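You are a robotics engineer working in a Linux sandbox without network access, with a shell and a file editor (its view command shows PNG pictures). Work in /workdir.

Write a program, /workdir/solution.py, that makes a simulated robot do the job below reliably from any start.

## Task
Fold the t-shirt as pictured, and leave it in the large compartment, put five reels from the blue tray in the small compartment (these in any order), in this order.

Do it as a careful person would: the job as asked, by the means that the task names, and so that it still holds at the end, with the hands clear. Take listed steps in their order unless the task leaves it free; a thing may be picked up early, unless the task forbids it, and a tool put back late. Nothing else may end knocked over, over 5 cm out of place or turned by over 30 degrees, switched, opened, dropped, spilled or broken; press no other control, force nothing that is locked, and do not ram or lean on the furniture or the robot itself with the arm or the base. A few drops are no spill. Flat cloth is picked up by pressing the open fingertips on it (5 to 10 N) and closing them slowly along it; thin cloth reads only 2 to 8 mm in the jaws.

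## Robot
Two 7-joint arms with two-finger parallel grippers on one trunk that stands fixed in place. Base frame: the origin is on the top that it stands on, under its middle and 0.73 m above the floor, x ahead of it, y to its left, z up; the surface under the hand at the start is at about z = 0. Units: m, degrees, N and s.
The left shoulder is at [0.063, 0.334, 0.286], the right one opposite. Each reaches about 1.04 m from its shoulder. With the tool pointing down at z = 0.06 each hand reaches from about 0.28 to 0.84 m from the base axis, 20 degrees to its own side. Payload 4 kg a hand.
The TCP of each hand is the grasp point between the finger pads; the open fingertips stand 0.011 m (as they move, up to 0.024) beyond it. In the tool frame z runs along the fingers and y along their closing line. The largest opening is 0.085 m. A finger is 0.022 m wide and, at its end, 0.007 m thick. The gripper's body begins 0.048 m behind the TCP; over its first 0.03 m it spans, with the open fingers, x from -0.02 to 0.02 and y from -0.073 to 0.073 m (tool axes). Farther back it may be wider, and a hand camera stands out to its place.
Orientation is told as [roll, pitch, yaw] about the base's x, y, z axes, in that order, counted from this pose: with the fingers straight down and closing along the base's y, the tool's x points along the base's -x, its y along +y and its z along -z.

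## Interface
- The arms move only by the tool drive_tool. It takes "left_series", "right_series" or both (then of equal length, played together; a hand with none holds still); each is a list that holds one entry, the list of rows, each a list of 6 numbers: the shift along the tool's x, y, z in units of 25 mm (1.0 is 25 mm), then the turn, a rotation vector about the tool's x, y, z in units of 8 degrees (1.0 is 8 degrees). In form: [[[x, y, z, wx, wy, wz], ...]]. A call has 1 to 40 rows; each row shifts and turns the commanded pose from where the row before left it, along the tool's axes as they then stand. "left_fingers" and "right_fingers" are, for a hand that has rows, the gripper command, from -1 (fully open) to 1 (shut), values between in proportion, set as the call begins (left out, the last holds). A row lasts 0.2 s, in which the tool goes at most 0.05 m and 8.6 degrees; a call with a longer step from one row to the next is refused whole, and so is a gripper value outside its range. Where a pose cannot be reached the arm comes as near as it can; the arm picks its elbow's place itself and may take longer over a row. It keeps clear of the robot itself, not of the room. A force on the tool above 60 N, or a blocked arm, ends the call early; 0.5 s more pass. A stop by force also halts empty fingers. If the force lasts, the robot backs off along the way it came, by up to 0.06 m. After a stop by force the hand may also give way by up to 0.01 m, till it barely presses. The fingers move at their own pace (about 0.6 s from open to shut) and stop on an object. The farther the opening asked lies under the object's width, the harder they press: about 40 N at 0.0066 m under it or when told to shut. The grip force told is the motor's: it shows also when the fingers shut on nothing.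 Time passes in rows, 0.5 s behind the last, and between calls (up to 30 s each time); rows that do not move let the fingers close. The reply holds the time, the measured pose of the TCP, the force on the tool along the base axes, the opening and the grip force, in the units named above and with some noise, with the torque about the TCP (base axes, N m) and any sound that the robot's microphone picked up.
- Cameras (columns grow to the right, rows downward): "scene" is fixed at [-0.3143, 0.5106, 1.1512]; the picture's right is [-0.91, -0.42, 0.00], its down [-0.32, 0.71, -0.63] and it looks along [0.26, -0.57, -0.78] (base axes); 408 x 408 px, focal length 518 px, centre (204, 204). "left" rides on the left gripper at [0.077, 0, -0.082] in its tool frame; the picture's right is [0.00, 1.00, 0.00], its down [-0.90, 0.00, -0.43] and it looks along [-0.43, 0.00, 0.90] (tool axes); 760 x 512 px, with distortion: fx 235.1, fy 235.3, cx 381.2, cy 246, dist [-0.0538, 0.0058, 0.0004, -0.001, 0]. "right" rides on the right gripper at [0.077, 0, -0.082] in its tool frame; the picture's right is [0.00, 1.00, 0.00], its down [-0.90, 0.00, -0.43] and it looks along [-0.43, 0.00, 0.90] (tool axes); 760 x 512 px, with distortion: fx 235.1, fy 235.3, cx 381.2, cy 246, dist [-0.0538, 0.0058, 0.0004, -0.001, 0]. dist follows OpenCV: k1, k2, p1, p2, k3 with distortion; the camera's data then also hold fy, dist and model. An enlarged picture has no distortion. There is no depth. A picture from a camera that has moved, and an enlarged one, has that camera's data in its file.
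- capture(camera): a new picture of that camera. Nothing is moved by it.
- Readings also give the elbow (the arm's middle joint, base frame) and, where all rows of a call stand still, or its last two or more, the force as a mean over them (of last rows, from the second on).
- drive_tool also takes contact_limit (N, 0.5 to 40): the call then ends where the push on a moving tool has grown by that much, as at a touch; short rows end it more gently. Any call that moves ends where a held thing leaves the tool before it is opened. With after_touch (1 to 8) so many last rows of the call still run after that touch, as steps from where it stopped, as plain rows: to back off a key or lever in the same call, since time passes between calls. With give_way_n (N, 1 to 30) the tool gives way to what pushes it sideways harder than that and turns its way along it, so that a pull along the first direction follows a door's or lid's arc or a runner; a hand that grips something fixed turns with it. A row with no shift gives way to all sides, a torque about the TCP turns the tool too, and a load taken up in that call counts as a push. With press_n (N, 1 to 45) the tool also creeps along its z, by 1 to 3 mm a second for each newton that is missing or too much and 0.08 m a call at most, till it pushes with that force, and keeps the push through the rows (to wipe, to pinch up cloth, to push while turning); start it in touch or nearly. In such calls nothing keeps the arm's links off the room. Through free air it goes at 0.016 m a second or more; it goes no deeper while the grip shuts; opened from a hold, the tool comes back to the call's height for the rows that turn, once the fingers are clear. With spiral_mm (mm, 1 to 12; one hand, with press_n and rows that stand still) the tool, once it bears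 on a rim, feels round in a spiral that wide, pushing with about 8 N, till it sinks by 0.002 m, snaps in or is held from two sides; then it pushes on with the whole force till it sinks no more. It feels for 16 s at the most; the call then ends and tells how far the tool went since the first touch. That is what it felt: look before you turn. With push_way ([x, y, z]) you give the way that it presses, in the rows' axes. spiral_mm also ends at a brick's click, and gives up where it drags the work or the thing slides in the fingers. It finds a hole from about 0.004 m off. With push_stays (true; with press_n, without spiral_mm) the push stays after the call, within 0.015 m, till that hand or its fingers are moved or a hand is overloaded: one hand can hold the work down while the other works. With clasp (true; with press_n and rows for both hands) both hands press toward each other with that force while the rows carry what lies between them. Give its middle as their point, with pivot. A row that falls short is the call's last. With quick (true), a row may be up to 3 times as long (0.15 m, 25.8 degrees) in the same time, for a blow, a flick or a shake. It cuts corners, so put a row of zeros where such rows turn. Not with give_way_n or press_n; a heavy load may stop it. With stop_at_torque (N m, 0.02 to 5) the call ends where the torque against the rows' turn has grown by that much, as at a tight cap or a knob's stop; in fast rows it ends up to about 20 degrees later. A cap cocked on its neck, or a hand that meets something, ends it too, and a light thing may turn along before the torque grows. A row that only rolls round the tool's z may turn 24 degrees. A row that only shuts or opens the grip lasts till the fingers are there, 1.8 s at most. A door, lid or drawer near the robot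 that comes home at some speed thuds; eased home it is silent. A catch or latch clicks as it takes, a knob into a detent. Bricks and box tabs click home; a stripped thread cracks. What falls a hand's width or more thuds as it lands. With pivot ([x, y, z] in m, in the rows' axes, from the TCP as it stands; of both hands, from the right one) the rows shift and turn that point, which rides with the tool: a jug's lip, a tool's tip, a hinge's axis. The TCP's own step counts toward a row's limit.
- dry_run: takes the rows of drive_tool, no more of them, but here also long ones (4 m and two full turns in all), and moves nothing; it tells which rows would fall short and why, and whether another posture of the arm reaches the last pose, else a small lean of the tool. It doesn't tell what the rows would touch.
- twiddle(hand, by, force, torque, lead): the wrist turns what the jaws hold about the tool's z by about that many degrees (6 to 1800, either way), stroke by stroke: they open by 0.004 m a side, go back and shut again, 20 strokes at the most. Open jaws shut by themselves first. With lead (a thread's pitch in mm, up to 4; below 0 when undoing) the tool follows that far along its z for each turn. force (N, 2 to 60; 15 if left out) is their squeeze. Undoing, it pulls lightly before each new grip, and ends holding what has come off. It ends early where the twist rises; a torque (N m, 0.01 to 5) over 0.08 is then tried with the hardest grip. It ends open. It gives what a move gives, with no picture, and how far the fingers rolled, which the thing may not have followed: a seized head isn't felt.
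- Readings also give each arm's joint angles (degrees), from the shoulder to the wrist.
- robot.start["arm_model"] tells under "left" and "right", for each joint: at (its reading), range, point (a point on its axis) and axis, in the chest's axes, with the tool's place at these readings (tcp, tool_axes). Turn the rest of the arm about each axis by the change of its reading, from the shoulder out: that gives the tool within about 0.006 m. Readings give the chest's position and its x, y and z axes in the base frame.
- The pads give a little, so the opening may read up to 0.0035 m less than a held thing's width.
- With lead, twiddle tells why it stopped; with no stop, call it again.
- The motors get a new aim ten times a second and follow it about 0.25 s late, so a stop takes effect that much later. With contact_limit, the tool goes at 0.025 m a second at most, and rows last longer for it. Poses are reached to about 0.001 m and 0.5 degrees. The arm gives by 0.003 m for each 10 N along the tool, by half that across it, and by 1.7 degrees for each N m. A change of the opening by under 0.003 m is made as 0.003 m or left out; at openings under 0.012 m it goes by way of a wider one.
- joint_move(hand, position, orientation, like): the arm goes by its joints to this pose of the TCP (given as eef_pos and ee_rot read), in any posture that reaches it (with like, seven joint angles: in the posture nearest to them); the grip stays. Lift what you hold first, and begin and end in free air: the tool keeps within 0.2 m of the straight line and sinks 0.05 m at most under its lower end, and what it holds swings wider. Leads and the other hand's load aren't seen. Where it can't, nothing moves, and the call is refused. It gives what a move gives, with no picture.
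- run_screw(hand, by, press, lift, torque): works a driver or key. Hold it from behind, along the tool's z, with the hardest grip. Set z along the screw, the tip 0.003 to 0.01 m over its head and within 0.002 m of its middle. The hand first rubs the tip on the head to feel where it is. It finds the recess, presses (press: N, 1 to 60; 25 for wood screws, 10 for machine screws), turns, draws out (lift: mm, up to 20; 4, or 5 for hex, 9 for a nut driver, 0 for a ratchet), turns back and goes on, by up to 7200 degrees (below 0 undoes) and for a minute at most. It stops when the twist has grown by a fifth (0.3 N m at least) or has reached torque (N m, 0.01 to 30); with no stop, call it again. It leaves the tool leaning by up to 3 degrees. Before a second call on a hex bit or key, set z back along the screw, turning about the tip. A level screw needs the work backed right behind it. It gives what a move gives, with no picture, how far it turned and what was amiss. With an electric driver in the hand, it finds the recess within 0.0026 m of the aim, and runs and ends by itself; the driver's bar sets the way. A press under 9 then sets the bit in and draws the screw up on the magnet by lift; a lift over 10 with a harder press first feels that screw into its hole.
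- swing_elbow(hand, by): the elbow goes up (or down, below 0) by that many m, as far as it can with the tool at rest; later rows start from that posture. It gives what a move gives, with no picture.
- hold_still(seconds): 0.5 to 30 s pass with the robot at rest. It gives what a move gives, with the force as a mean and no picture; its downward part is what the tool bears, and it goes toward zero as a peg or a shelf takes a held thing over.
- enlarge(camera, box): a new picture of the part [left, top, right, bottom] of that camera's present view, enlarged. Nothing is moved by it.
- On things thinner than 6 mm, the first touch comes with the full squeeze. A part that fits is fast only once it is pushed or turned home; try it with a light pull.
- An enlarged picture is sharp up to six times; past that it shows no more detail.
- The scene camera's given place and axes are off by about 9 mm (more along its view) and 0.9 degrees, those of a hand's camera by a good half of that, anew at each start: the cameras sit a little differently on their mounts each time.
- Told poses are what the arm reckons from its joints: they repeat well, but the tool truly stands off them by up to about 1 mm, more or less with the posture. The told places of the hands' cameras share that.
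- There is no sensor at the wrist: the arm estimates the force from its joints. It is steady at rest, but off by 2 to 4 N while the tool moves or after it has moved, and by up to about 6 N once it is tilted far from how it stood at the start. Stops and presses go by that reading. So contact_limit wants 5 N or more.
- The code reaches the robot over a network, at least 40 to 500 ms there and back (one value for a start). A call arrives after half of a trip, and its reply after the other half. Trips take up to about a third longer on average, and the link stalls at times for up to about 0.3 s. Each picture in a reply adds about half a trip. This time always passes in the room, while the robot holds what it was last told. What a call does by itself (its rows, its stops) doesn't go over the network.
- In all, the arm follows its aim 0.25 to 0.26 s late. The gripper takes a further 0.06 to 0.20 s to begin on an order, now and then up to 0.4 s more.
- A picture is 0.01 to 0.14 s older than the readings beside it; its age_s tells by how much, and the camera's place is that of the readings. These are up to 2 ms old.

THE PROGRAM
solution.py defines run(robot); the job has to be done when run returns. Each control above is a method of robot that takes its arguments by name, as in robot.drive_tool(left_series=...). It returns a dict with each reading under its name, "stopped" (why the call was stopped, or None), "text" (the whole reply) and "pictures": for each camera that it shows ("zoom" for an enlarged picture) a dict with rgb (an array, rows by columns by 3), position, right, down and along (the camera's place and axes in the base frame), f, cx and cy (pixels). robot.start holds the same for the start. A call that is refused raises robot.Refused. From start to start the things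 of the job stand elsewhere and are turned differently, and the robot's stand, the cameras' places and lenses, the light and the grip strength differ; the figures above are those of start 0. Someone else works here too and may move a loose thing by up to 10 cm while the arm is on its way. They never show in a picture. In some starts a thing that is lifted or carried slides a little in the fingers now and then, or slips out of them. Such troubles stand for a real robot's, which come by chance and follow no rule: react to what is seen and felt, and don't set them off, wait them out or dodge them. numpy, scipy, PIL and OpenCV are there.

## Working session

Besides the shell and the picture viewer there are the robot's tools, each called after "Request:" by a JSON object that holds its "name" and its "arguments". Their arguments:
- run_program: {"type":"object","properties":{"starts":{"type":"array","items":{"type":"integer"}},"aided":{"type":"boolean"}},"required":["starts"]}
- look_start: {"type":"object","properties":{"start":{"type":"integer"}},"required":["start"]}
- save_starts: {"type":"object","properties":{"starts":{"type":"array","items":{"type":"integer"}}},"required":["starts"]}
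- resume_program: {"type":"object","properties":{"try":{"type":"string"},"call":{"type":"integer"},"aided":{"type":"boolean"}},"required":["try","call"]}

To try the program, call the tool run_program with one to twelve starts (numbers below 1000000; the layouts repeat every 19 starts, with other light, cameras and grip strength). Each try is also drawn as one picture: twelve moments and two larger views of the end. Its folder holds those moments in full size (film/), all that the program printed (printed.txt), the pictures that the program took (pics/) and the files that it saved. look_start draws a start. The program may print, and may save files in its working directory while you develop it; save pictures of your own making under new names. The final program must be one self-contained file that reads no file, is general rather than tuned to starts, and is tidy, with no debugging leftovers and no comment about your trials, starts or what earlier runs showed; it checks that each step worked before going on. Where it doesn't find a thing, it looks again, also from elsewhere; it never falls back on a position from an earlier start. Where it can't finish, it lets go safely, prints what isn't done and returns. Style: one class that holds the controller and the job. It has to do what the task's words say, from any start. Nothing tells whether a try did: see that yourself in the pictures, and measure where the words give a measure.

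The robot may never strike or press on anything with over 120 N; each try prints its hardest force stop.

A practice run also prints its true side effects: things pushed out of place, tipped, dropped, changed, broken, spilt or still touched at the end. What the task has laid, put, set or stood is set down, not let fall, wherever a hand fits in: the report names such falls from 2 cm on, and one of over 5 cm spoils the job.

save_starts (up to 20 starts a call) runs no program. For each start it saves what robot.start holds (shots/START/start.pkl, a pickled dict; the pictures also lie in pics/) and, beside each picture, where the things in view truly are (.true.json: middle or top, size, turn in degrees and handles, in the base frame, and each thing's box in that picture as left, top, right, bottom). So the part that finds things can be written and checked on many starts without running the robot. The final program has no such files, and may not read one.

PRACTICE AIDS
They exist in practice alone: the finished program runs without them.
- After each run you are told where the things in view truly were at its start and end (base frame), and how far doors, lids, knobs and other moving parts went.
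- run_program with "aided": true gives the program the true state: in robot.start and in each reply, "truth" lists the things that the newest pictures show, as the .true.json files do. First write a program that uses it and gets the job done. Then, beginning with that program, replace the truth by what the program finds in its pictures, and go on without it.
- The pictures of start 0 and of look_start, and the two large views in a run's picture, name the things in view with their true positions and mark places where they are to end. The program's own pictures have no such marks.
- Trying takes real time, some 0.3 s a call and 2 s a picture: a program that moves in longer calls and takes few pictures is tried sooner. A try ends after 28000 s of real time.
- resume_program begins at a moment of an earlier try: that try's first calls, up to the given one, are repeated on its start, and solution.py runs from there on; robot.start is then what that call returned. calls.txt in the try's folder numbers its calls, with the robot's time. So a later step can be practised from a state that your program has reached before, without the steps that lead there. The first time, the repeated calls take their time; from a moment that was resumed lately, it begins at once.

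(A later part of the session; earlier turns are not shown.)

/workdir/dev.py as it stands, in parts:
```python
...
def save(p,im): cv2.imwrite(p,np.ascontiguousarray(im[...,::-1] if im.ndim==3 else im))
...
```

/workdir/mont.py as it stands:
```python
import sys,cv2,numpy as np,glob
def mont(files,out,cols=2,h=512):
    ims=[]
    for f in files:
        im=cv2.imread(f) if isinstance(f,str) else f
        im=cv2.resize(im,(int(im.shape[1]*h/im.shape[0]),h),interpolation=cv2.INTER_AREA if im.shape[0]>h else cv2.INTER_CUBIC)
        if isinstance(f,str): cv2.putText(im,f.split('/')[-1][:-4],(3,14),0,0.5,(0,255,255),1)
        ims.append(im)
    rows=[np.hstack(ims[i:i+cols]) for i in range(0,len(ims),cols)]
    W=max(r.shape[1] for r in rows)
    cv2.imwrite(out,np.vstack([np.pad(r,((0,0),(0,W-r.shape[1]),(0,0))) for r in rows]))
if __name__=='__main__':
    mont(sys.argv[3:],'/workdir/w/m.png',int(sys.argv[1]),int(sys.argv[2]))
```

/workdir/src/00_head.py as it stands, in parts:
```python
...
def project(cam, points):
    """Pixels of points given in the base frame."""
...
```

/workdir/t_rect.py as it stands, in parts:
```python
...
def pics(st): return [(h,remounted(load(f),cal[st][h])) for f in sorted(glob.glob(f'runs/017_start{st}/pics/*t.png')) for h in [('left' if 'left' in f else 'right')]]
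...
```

View /workdir/w/m.png

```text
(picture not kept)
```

```bash
cd /workdir; ls runs/016_start0 runs/010_start0 runs/009_start0 runs/011_start0 runs/015_start0 | grep -v '^$' | tr '\n' ' '; python3 mont.py 3 480 runs/016*/d*.png runs/010*/d*.png runs/011*/d01*.png runs/015*/d*.png; sed 's/ q\[[^]]*\]//' runs/016_start0/log.txt | cut -c1-150 | head -70
```

```text
runs/009_start0: calls.txt d01_untucked.png film film.png log.txt pics printed.txt solution.py runs/010_start0: calls.txt d01_right.png d02_left.png film film.png log.txt pics printed.txt solution.py runs/011_start0: calls.txt d01_half.png d02_side.png film film.png log.txt pics printed.txt solution.py runs/015_start0: calls.txt d01_turned.png film film.png log.txt pics printed.txt solution.py runs/016_start0: calls.txt d01_z1.png d02_right.png d03_z2.png d04_left.png film film.png log.txt pics printed.txt solution.py #1 104s l [329,170,330] [0,0,0] F[1,-2,2] g85.3 0 
#2 108s l [196,-292,50] [0,-16,-178] F[0,0,2] g28.0 0 
#2 108s r [502,-271,49] [0,0,-179] F[0,0,1] g28.4 0 
#3 110s l [198,-291,28] [0,-16,-178] F[0,0,4] g28.4 0 
#3 110s r [502,-271,27] [0,0,-179] F[-2,0,7] g28.8 0 
#4 116s l [198,-291,28] [0,-16,-178] F[1,-1,7] g2.4 40 
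#4 116s r [503,-271,28] [0,0,-179] F[-2,-1,10] g3.2 12 
#5 118s l [194,-172,34] [25,-14,175] F[1,-1,1] g2.4 40 
#5 118s r [497,-170,37] [0,0,-178] F[0,2,1] g3.2 11 
   S top 30 own [[166,-183,30],[163,11,2],[474,67,5],[478,-244,1]] neck [586,-135,2] open 0.74
   S top 30 own [[165,-184,30],[163,11,2],[474,67,5],[478,-244,1]] neck [586,-135,2] open 0.74
#8 119s l [193,-172,34] [26,-14,175] F[1,-1,0] g20.4 0 
#8 119s r [497,-169,36] [0,0,-178] F[0,2,1] g20.0 0 
#9 120s l [192,-147,85] [26,-14,175] F[0,-1,0] g20.4 0 
#9 120s r [497,-145,87] [0,0,-178] F[-2,1,0] g20.0 0 
#10 122s r [470,-220,200] [0,0,180] F[0,-1,1] g50.0 0 
   S top 30 own [[161,-174,19],[163,11,2],[474,67,5],[478,-244,1]] neck [585,-135,2] open 0.74
#12 123s r [470,-237,49] [0,0,-178] F[-1,0,1] g28.0 0 
#13 125s r [471,-236,28] [0,0,-178] F[-3,1,7] g28.4 0 
#14 131s r [471,-237,28] [0,0,-178] F[-2,-1,13] g2.8 14 
#15 133s r [495,-77,37] [20,0,-178] F[0,-1,2] g2.8 14 
   S top 36 own [[171,-103,17],[163,11,2],[474,67,5],[498,-88,8]] neck [586,-135,2] open 0.67
#17 135s r [495,-77,37] [20,0,-178] F[1,0,2] g19.6 0 
#18 136s r [494,-47,88] [20,0,-178] F[-2,0,3] g19.6 0 
#19 137s l [192,-147,154] [26,-14,175] F[0,-1,1] g20.4 0 
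#19 137s r [494,-48,158] [20,0,-178] F[-2,0,1] g19.6 0 
#20 141s l [331,170,330] [0,0,0] F[0,-1,1] g20.4 0 
#20 141s r [330,-520,330] [0,0,0] F[0,0,0] g19.6 0 
#21 144s l [379,-141,398] [0,5,0] F[-1,-2,1] g85.3 0 
   S top 26 own [[171,-104,17],[163,11,2],[474,67,5],[495,-69,19]] neck [586,-135,2] open 0.67
#24 147s l [331,169,329] [0,0,0] F[0,0,3] g85.3 0 
#25 151s l [494,1,52] [0,0,-179] F[-1,-1,2] g27.6 0 
#25 151s r [181,5,51] [0,0,-178] F[0,1,1] g27.6 0 
#26 152s l [494,2,26] [0,0,-179] F[0,0,3] g28.0 0 
#26 152s r [181,6,26] [0,0,-178] F[-4,-1,6] g28.0 1 
#27 158s l [494,2,26] [0,0,-179] F[1,0,6] g2.8 8 
#27 158s r [182,5,26] [0,0,-178] F[-3,0,9] g2.4 40 
#28 161s l [495,-97,38] [0,0,-178] F[1,0,4] g2.4 8 
#28 161s r [183,-103,38] [0,0,-178] F[-2,1,1] g2.4 40 
   S top 41 own [[172,-110,8],[166,-96,19],[491,-20,14],[493,-76,7]] neck [584,-127,2] open 0.45
   S top 41 own [[171,-110,8],[166,-96,19],[491,-20,14],[493,-76,7]] neck [584,-127,2] open 0.45
#31 163s l [495,-96,37] [0,0,-178] F[-1,1,3] g19.6 0 
#31 163s r [184,-103,38] [0,0,-178] F[-2,1,1] g20.4 0 
#32 164s l [496,-121,88] [0,0,-178] F[1,-1,1] g19.6 0 
#32 164s r [184,-128,88] [0,0,-178] F[0,1,0] g20.4 0 
#33 166s l [470,-60,200] [0,0,-180] F[1,-1,2] g50.4 0 
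   S top 42 own [[172,-111,9],[162,-106,24],[488,-14,12],[492,-69,11]] neck [585,-119,2] open 0.45
#35 168s l [480,-23,51] [0,0,-178] F[2,0,0] g27.6 0 
#36 169s l [480,-22,26] [0,0,-178] F[1,-2,5] g27.6 0 
#37 171s l [481,-22,27] [0,0,-178] F[1,-1,7] g3.2 33 
#38 174s l [498,-182,47] [0,0,-178] F[2,1,2] g3.2 32 
   S top 45 own [[174,-112,11],[167,-126,24],[507,-179,15],[493,-82,16]] neck [585,-119,2] open 0.4
#40 175s l [497,-182,47] [0,0,-178] F[2,1,2] g20.0 0 
#41 176s l [499,-212,97] [0,0,-178] F[-2,0,1] g20.4 0 
#42 178s l [499,-211,166] [0,0,-178] F[1,0,2] g20.4 0 
#42 178s r [185,-128,157] [0,0,-178] F[-1,0,1] g20.4 0 
#43 181s l [329,170,331] [0,-1,0] F[1,-2,1] g20.4 0 
#43 181s r [329,-521,329] [0,0,0] F[-2,1,1] g20.4 0 
#44 187s l [382,-140,396] [0,6,0] F[1,0,1] g85.3 0 
   S top 32 own [[174,-112,11],[167,-126,23],[505,-184,23],[493,-80,15]] neck [585,-119,2] open 0.4
```

View /workdir/w/m.png

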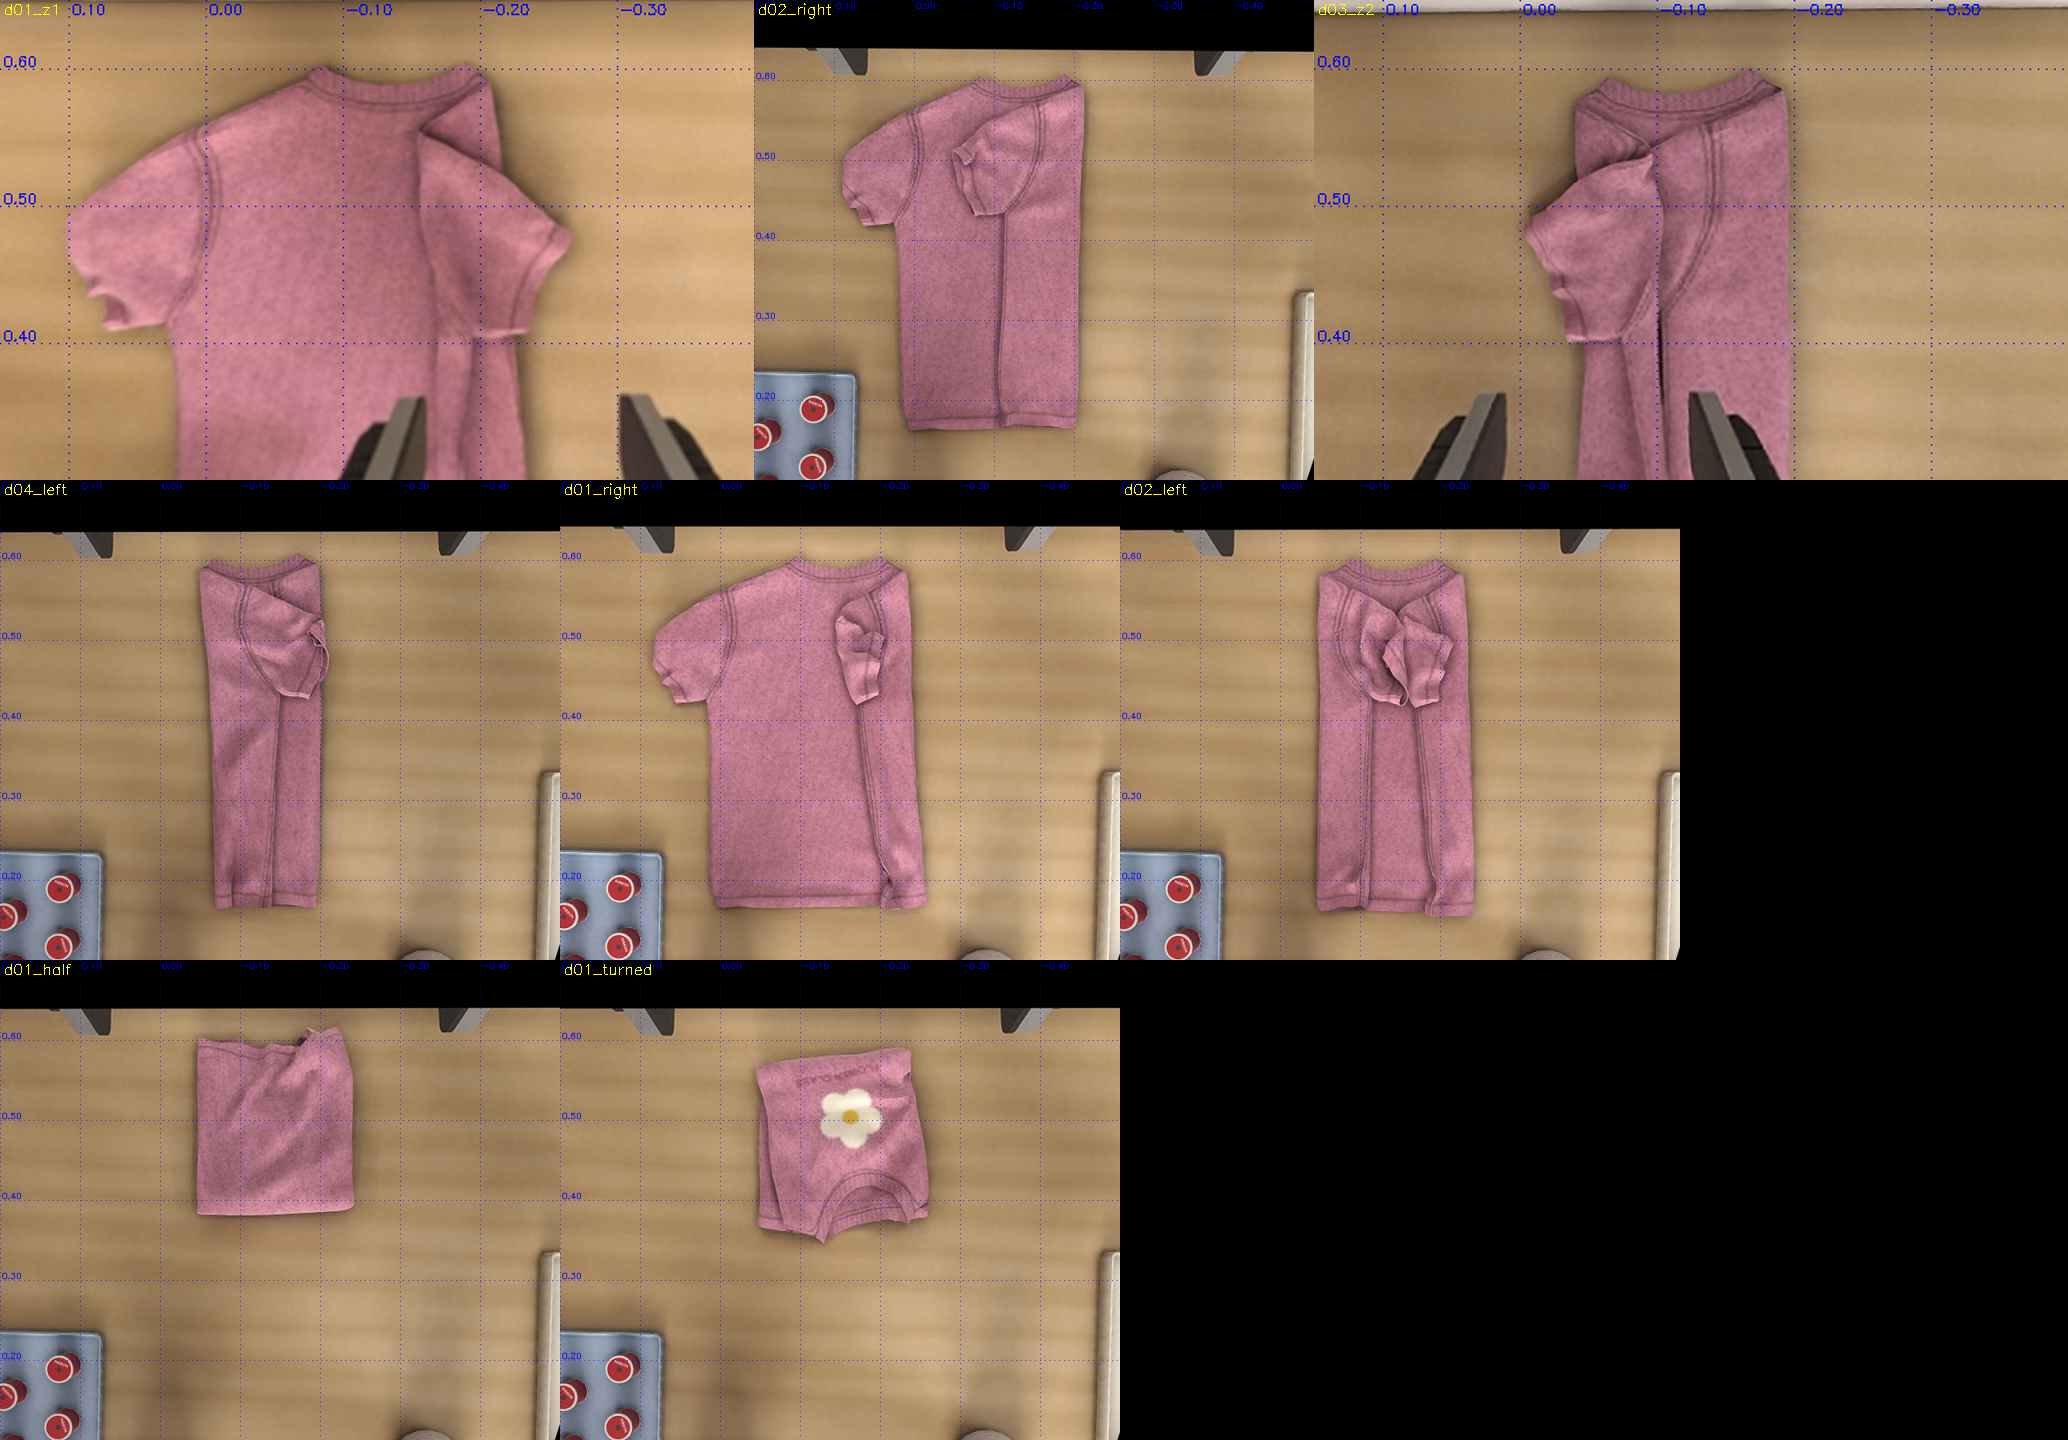

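```bash
cd /workdir; ls runs/016_start0/pics | tail -4; cat runs/016_start0/pics/*zoom*.json | tail -c 420; echo; python3 - <<'EOF'
from t_rect import *
import glob
print(cv2.imread(sorted(glob.glob('runs/016_start0/pics/*zoom*.png'))[-1]).shape)
ims=[]
for st,k in((0,6),(0,7),(0,4),(0,12),(8,6),(8,12)):
    c=pics(st)[k][1]; im=cv2.resize(c['rgb'],None,fx=3,fy=3,interpolation=cv2.INTER_CUBIC)
    for z in(0,0.05,0.1,0.15,0.2,0.3):
        P=np.array([[0.045*np.cos(a),0.045*np.sin(a),z] for a in np.linspace(0,6.283,24)])
        for u in project(c,P): cv2.circle(im,tuple((u*3+1).astype(int)),1,(0,255,0) if z in(0,0.1,0.2) else (255,255,0),-1)
    u=(project(c,[0,0,0.08])*3).astype(int); im=np.pad(im,((250,250),(250,250),(0,0)))
    u=np.clip(u,0,[2280,1536]); ims.append(im[u[1]:u[1]+500,u[0]:u[0]+500])
save('w/m.png',np.vstack([np.hstack(ims[:3]),np.hstack(ims[3:])]))
EOF
sed 's/ q\[[^]]*\]//' runs/008_start0/log.txt | cut -c1-120 | head -16;  sed 's/ q\[[^]]*\]//' runs/015_start0/log.txt | cut -c1-120 | head -30
```

```text
113_left.json
113_left.png
114_zoom.json
114_zoom.png
0.5, "cy": 411.8, "age_s": 0.088}{"position": [0.3099, -0.1414, 0.4868], "right": [0.003, 1.0, 0.0068], "down": [0.9366, -0.0052, 0.3504], "along": [0.3504, 0.0054, -0.9366], "f": 410.8, "cx": 380.5, "cy": 411.8, "age_s": 0.084}{"position": [0.3142, -0.14, 0.4856], "right": [-0.004, 1.0, 0.0033], "down": [0.9396, 0.0026, 0.3421], "along": [0.3421, 0.0045, -0.9396], "f": 410.8, "cx": 380.5, "cy": 411.8, "age_s": 0.09}
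(511, 760, 3)
#1 [2.9 +2.9 re4] l [0.33,0.17,0.33] [0,0,0] F[0.8,-0.9,-0.2] g0.0853 0 
#1 [2.9 +2.9 re4] r [0.33,-0.52,0.33] [0,0,0] F[0.0,0.6,0.2] g0.0853 0 
grip (0.1, 75)
#2 [6.7 +3.8 re6] l [0.407,-0.03,0.132] [63,60,154] F[0.8,-2.2,2.0] g0.0504 0 
#3 [8.3 +1.6 re3] l [0.444,-0.083,0.089] [63,60,154] F[0.8,-2.7,3.8] g0.0504 0 
#4 [9.5 +1.2 re3] l [0.444,-0.083,0.09] [64,59,154] F[0.8,-2.2,5.5] g0.0032 35 
#5 [12.1 +2.6 re7] l [0.494,-0.334,0.091] [63,59,149] F[0.1,-1.1,6.5] g0.0032 35 
#6 [13.3 +1.2 re3] l [0.494,-0.334,0.088] [62,60,148] F[0.9,-1.5,1.0] g0.0496 0 
#7 [15.3 +2.0 re3] l [0.399,-0.258,0.203] [62,60,148] F[0.9,-2.3,1.9] g0.0496 0 
#8 [18.0 +2.7 re4] l [0.331,0.17,0.33] [0,0,0] F[0.9,-0.1,1.4] g0.0496 0 
grip (0.1, 75)
#9 [21.0 +3.0 re4] r [0.419,-0.281,0.132] [64,60,150] F[-3.5,1.7,1.9] g0.05 0 
#10 [22.9 +1.9 re3] r [0.493,-0.335,0.088] [63,60,150] F[-4.7,1.2,0.8] g0.0504 0 
#11 [24.3 +1.4 re3] r [0.492,-0.336,0.089] [64,59,150] F[-4.5,1.3,3.0] g0.0032 36 
#12 [27.7 +3.4 re10] r [0.493,-0.744,0.09] [64,59,150] F[-4.3,3.5,6.1] g0.0032 35 
#13 [30.1 +2.4 re4] r [0.493,-0.743,0.09] [62,60,148] F[-2.2,1.2,0.5] g0.05 0 
#1 189s l [330,169,330] [0,0,0] F[1,0,1] g85.3 0 
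#2 192s l [330,168,330] [0,0,0] F[1,-1,2] g85.3 0 
#3 196s r [331,-520,330] [0,0,0] F[-1,-1,1] g30.0 0 
#4 201s l [387,-70,74] [16,-12,-93] F[1,-1,3] g45.2 0 
#4 201s r [392,-211,73] [-15,0,90] F[-2,0,3] g44.8 0 
#5 203s l [388,-71,30] [15,-12,-93] F[0,-1,6] g45.2 0 
#5 203s r [393,-211,28] [-15,0,90] F[-2,-1,5] g45.2 1 
#6 205s l [397,-70,29] [16,-12,-93] F[2,-2,10] g8.0 25 
#6 205s r [405,-210,30] [-16,0,90] F[-1,1,12] g8.8 40 
   S top 43 own [[588,-184,9],[584,-95,4],[454,-143,24],[471,-205,9]] neck [563,-150,2] open 0.24
#9 209s l [327,-70,254] [0,-12,-90] F[2,-1,1] g7.6 24 
#9 209s r [334,-212,256] [1,0,90] F[-1,2,-1] g8.0 37 
   S top 262 own [[351,-210,44],[351,-93,44],[349,-146,162],[336,-212,161]] neck [331,-170,62] open 0.09
   S top 262 own [[345,-210,44],[344,-94,44],[347,-146,161],[334,-212,161]] neck [325,-170,62] open 0.09
#12 212s l [525,-70,37] [-9,-12,-88] F[-1,-2,2] g7.6 23 
#12 212s r [532,-210,39] [8,0,90] F[-3,0,2] g8.0 37 
   S top 44 own [[368,-221,19],[355,-88,7],[470,-147,7],[469,-213,15]] neck [365,-177,13] open 0.25
#15 213s l [525,-70,37] [-8,-12,-88] F[0,-1,1] g25.6 0 
#15 213s r [532,-210,38] [8,0,90] F[-1,0,1] g25.2 0 
#16 214s l [546,-70,84] [0,-12,-90] F[1,-1,0] g25.6 0 
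#16 214s r [553,-211,83] [0,0,90] F[-1,1,1] g25.2 0 
#17 216s l [547,-70,154] [0,-12,-90] F[0,-1,1] g25.6 0 
#17 216s r [552,-210,153] [0,0,90] F[-1,-1,2] g25.2 0 
#18 221s l [330,170,330] [0,0,0] F[1,-3,0] g25.6 0 
#18 221s r [328,-519,331] [0,0,0] F[-1,1,1] g25.2 0 
#19 224s l [381,-140,400] [0,5,0] F[1,0,2] g84.8 0 
   S top 39 own [[368,-220,16],[357,-88,7],[471,-148,7],[469,-214,16]] neck [365,-177,8] open 0.28
```

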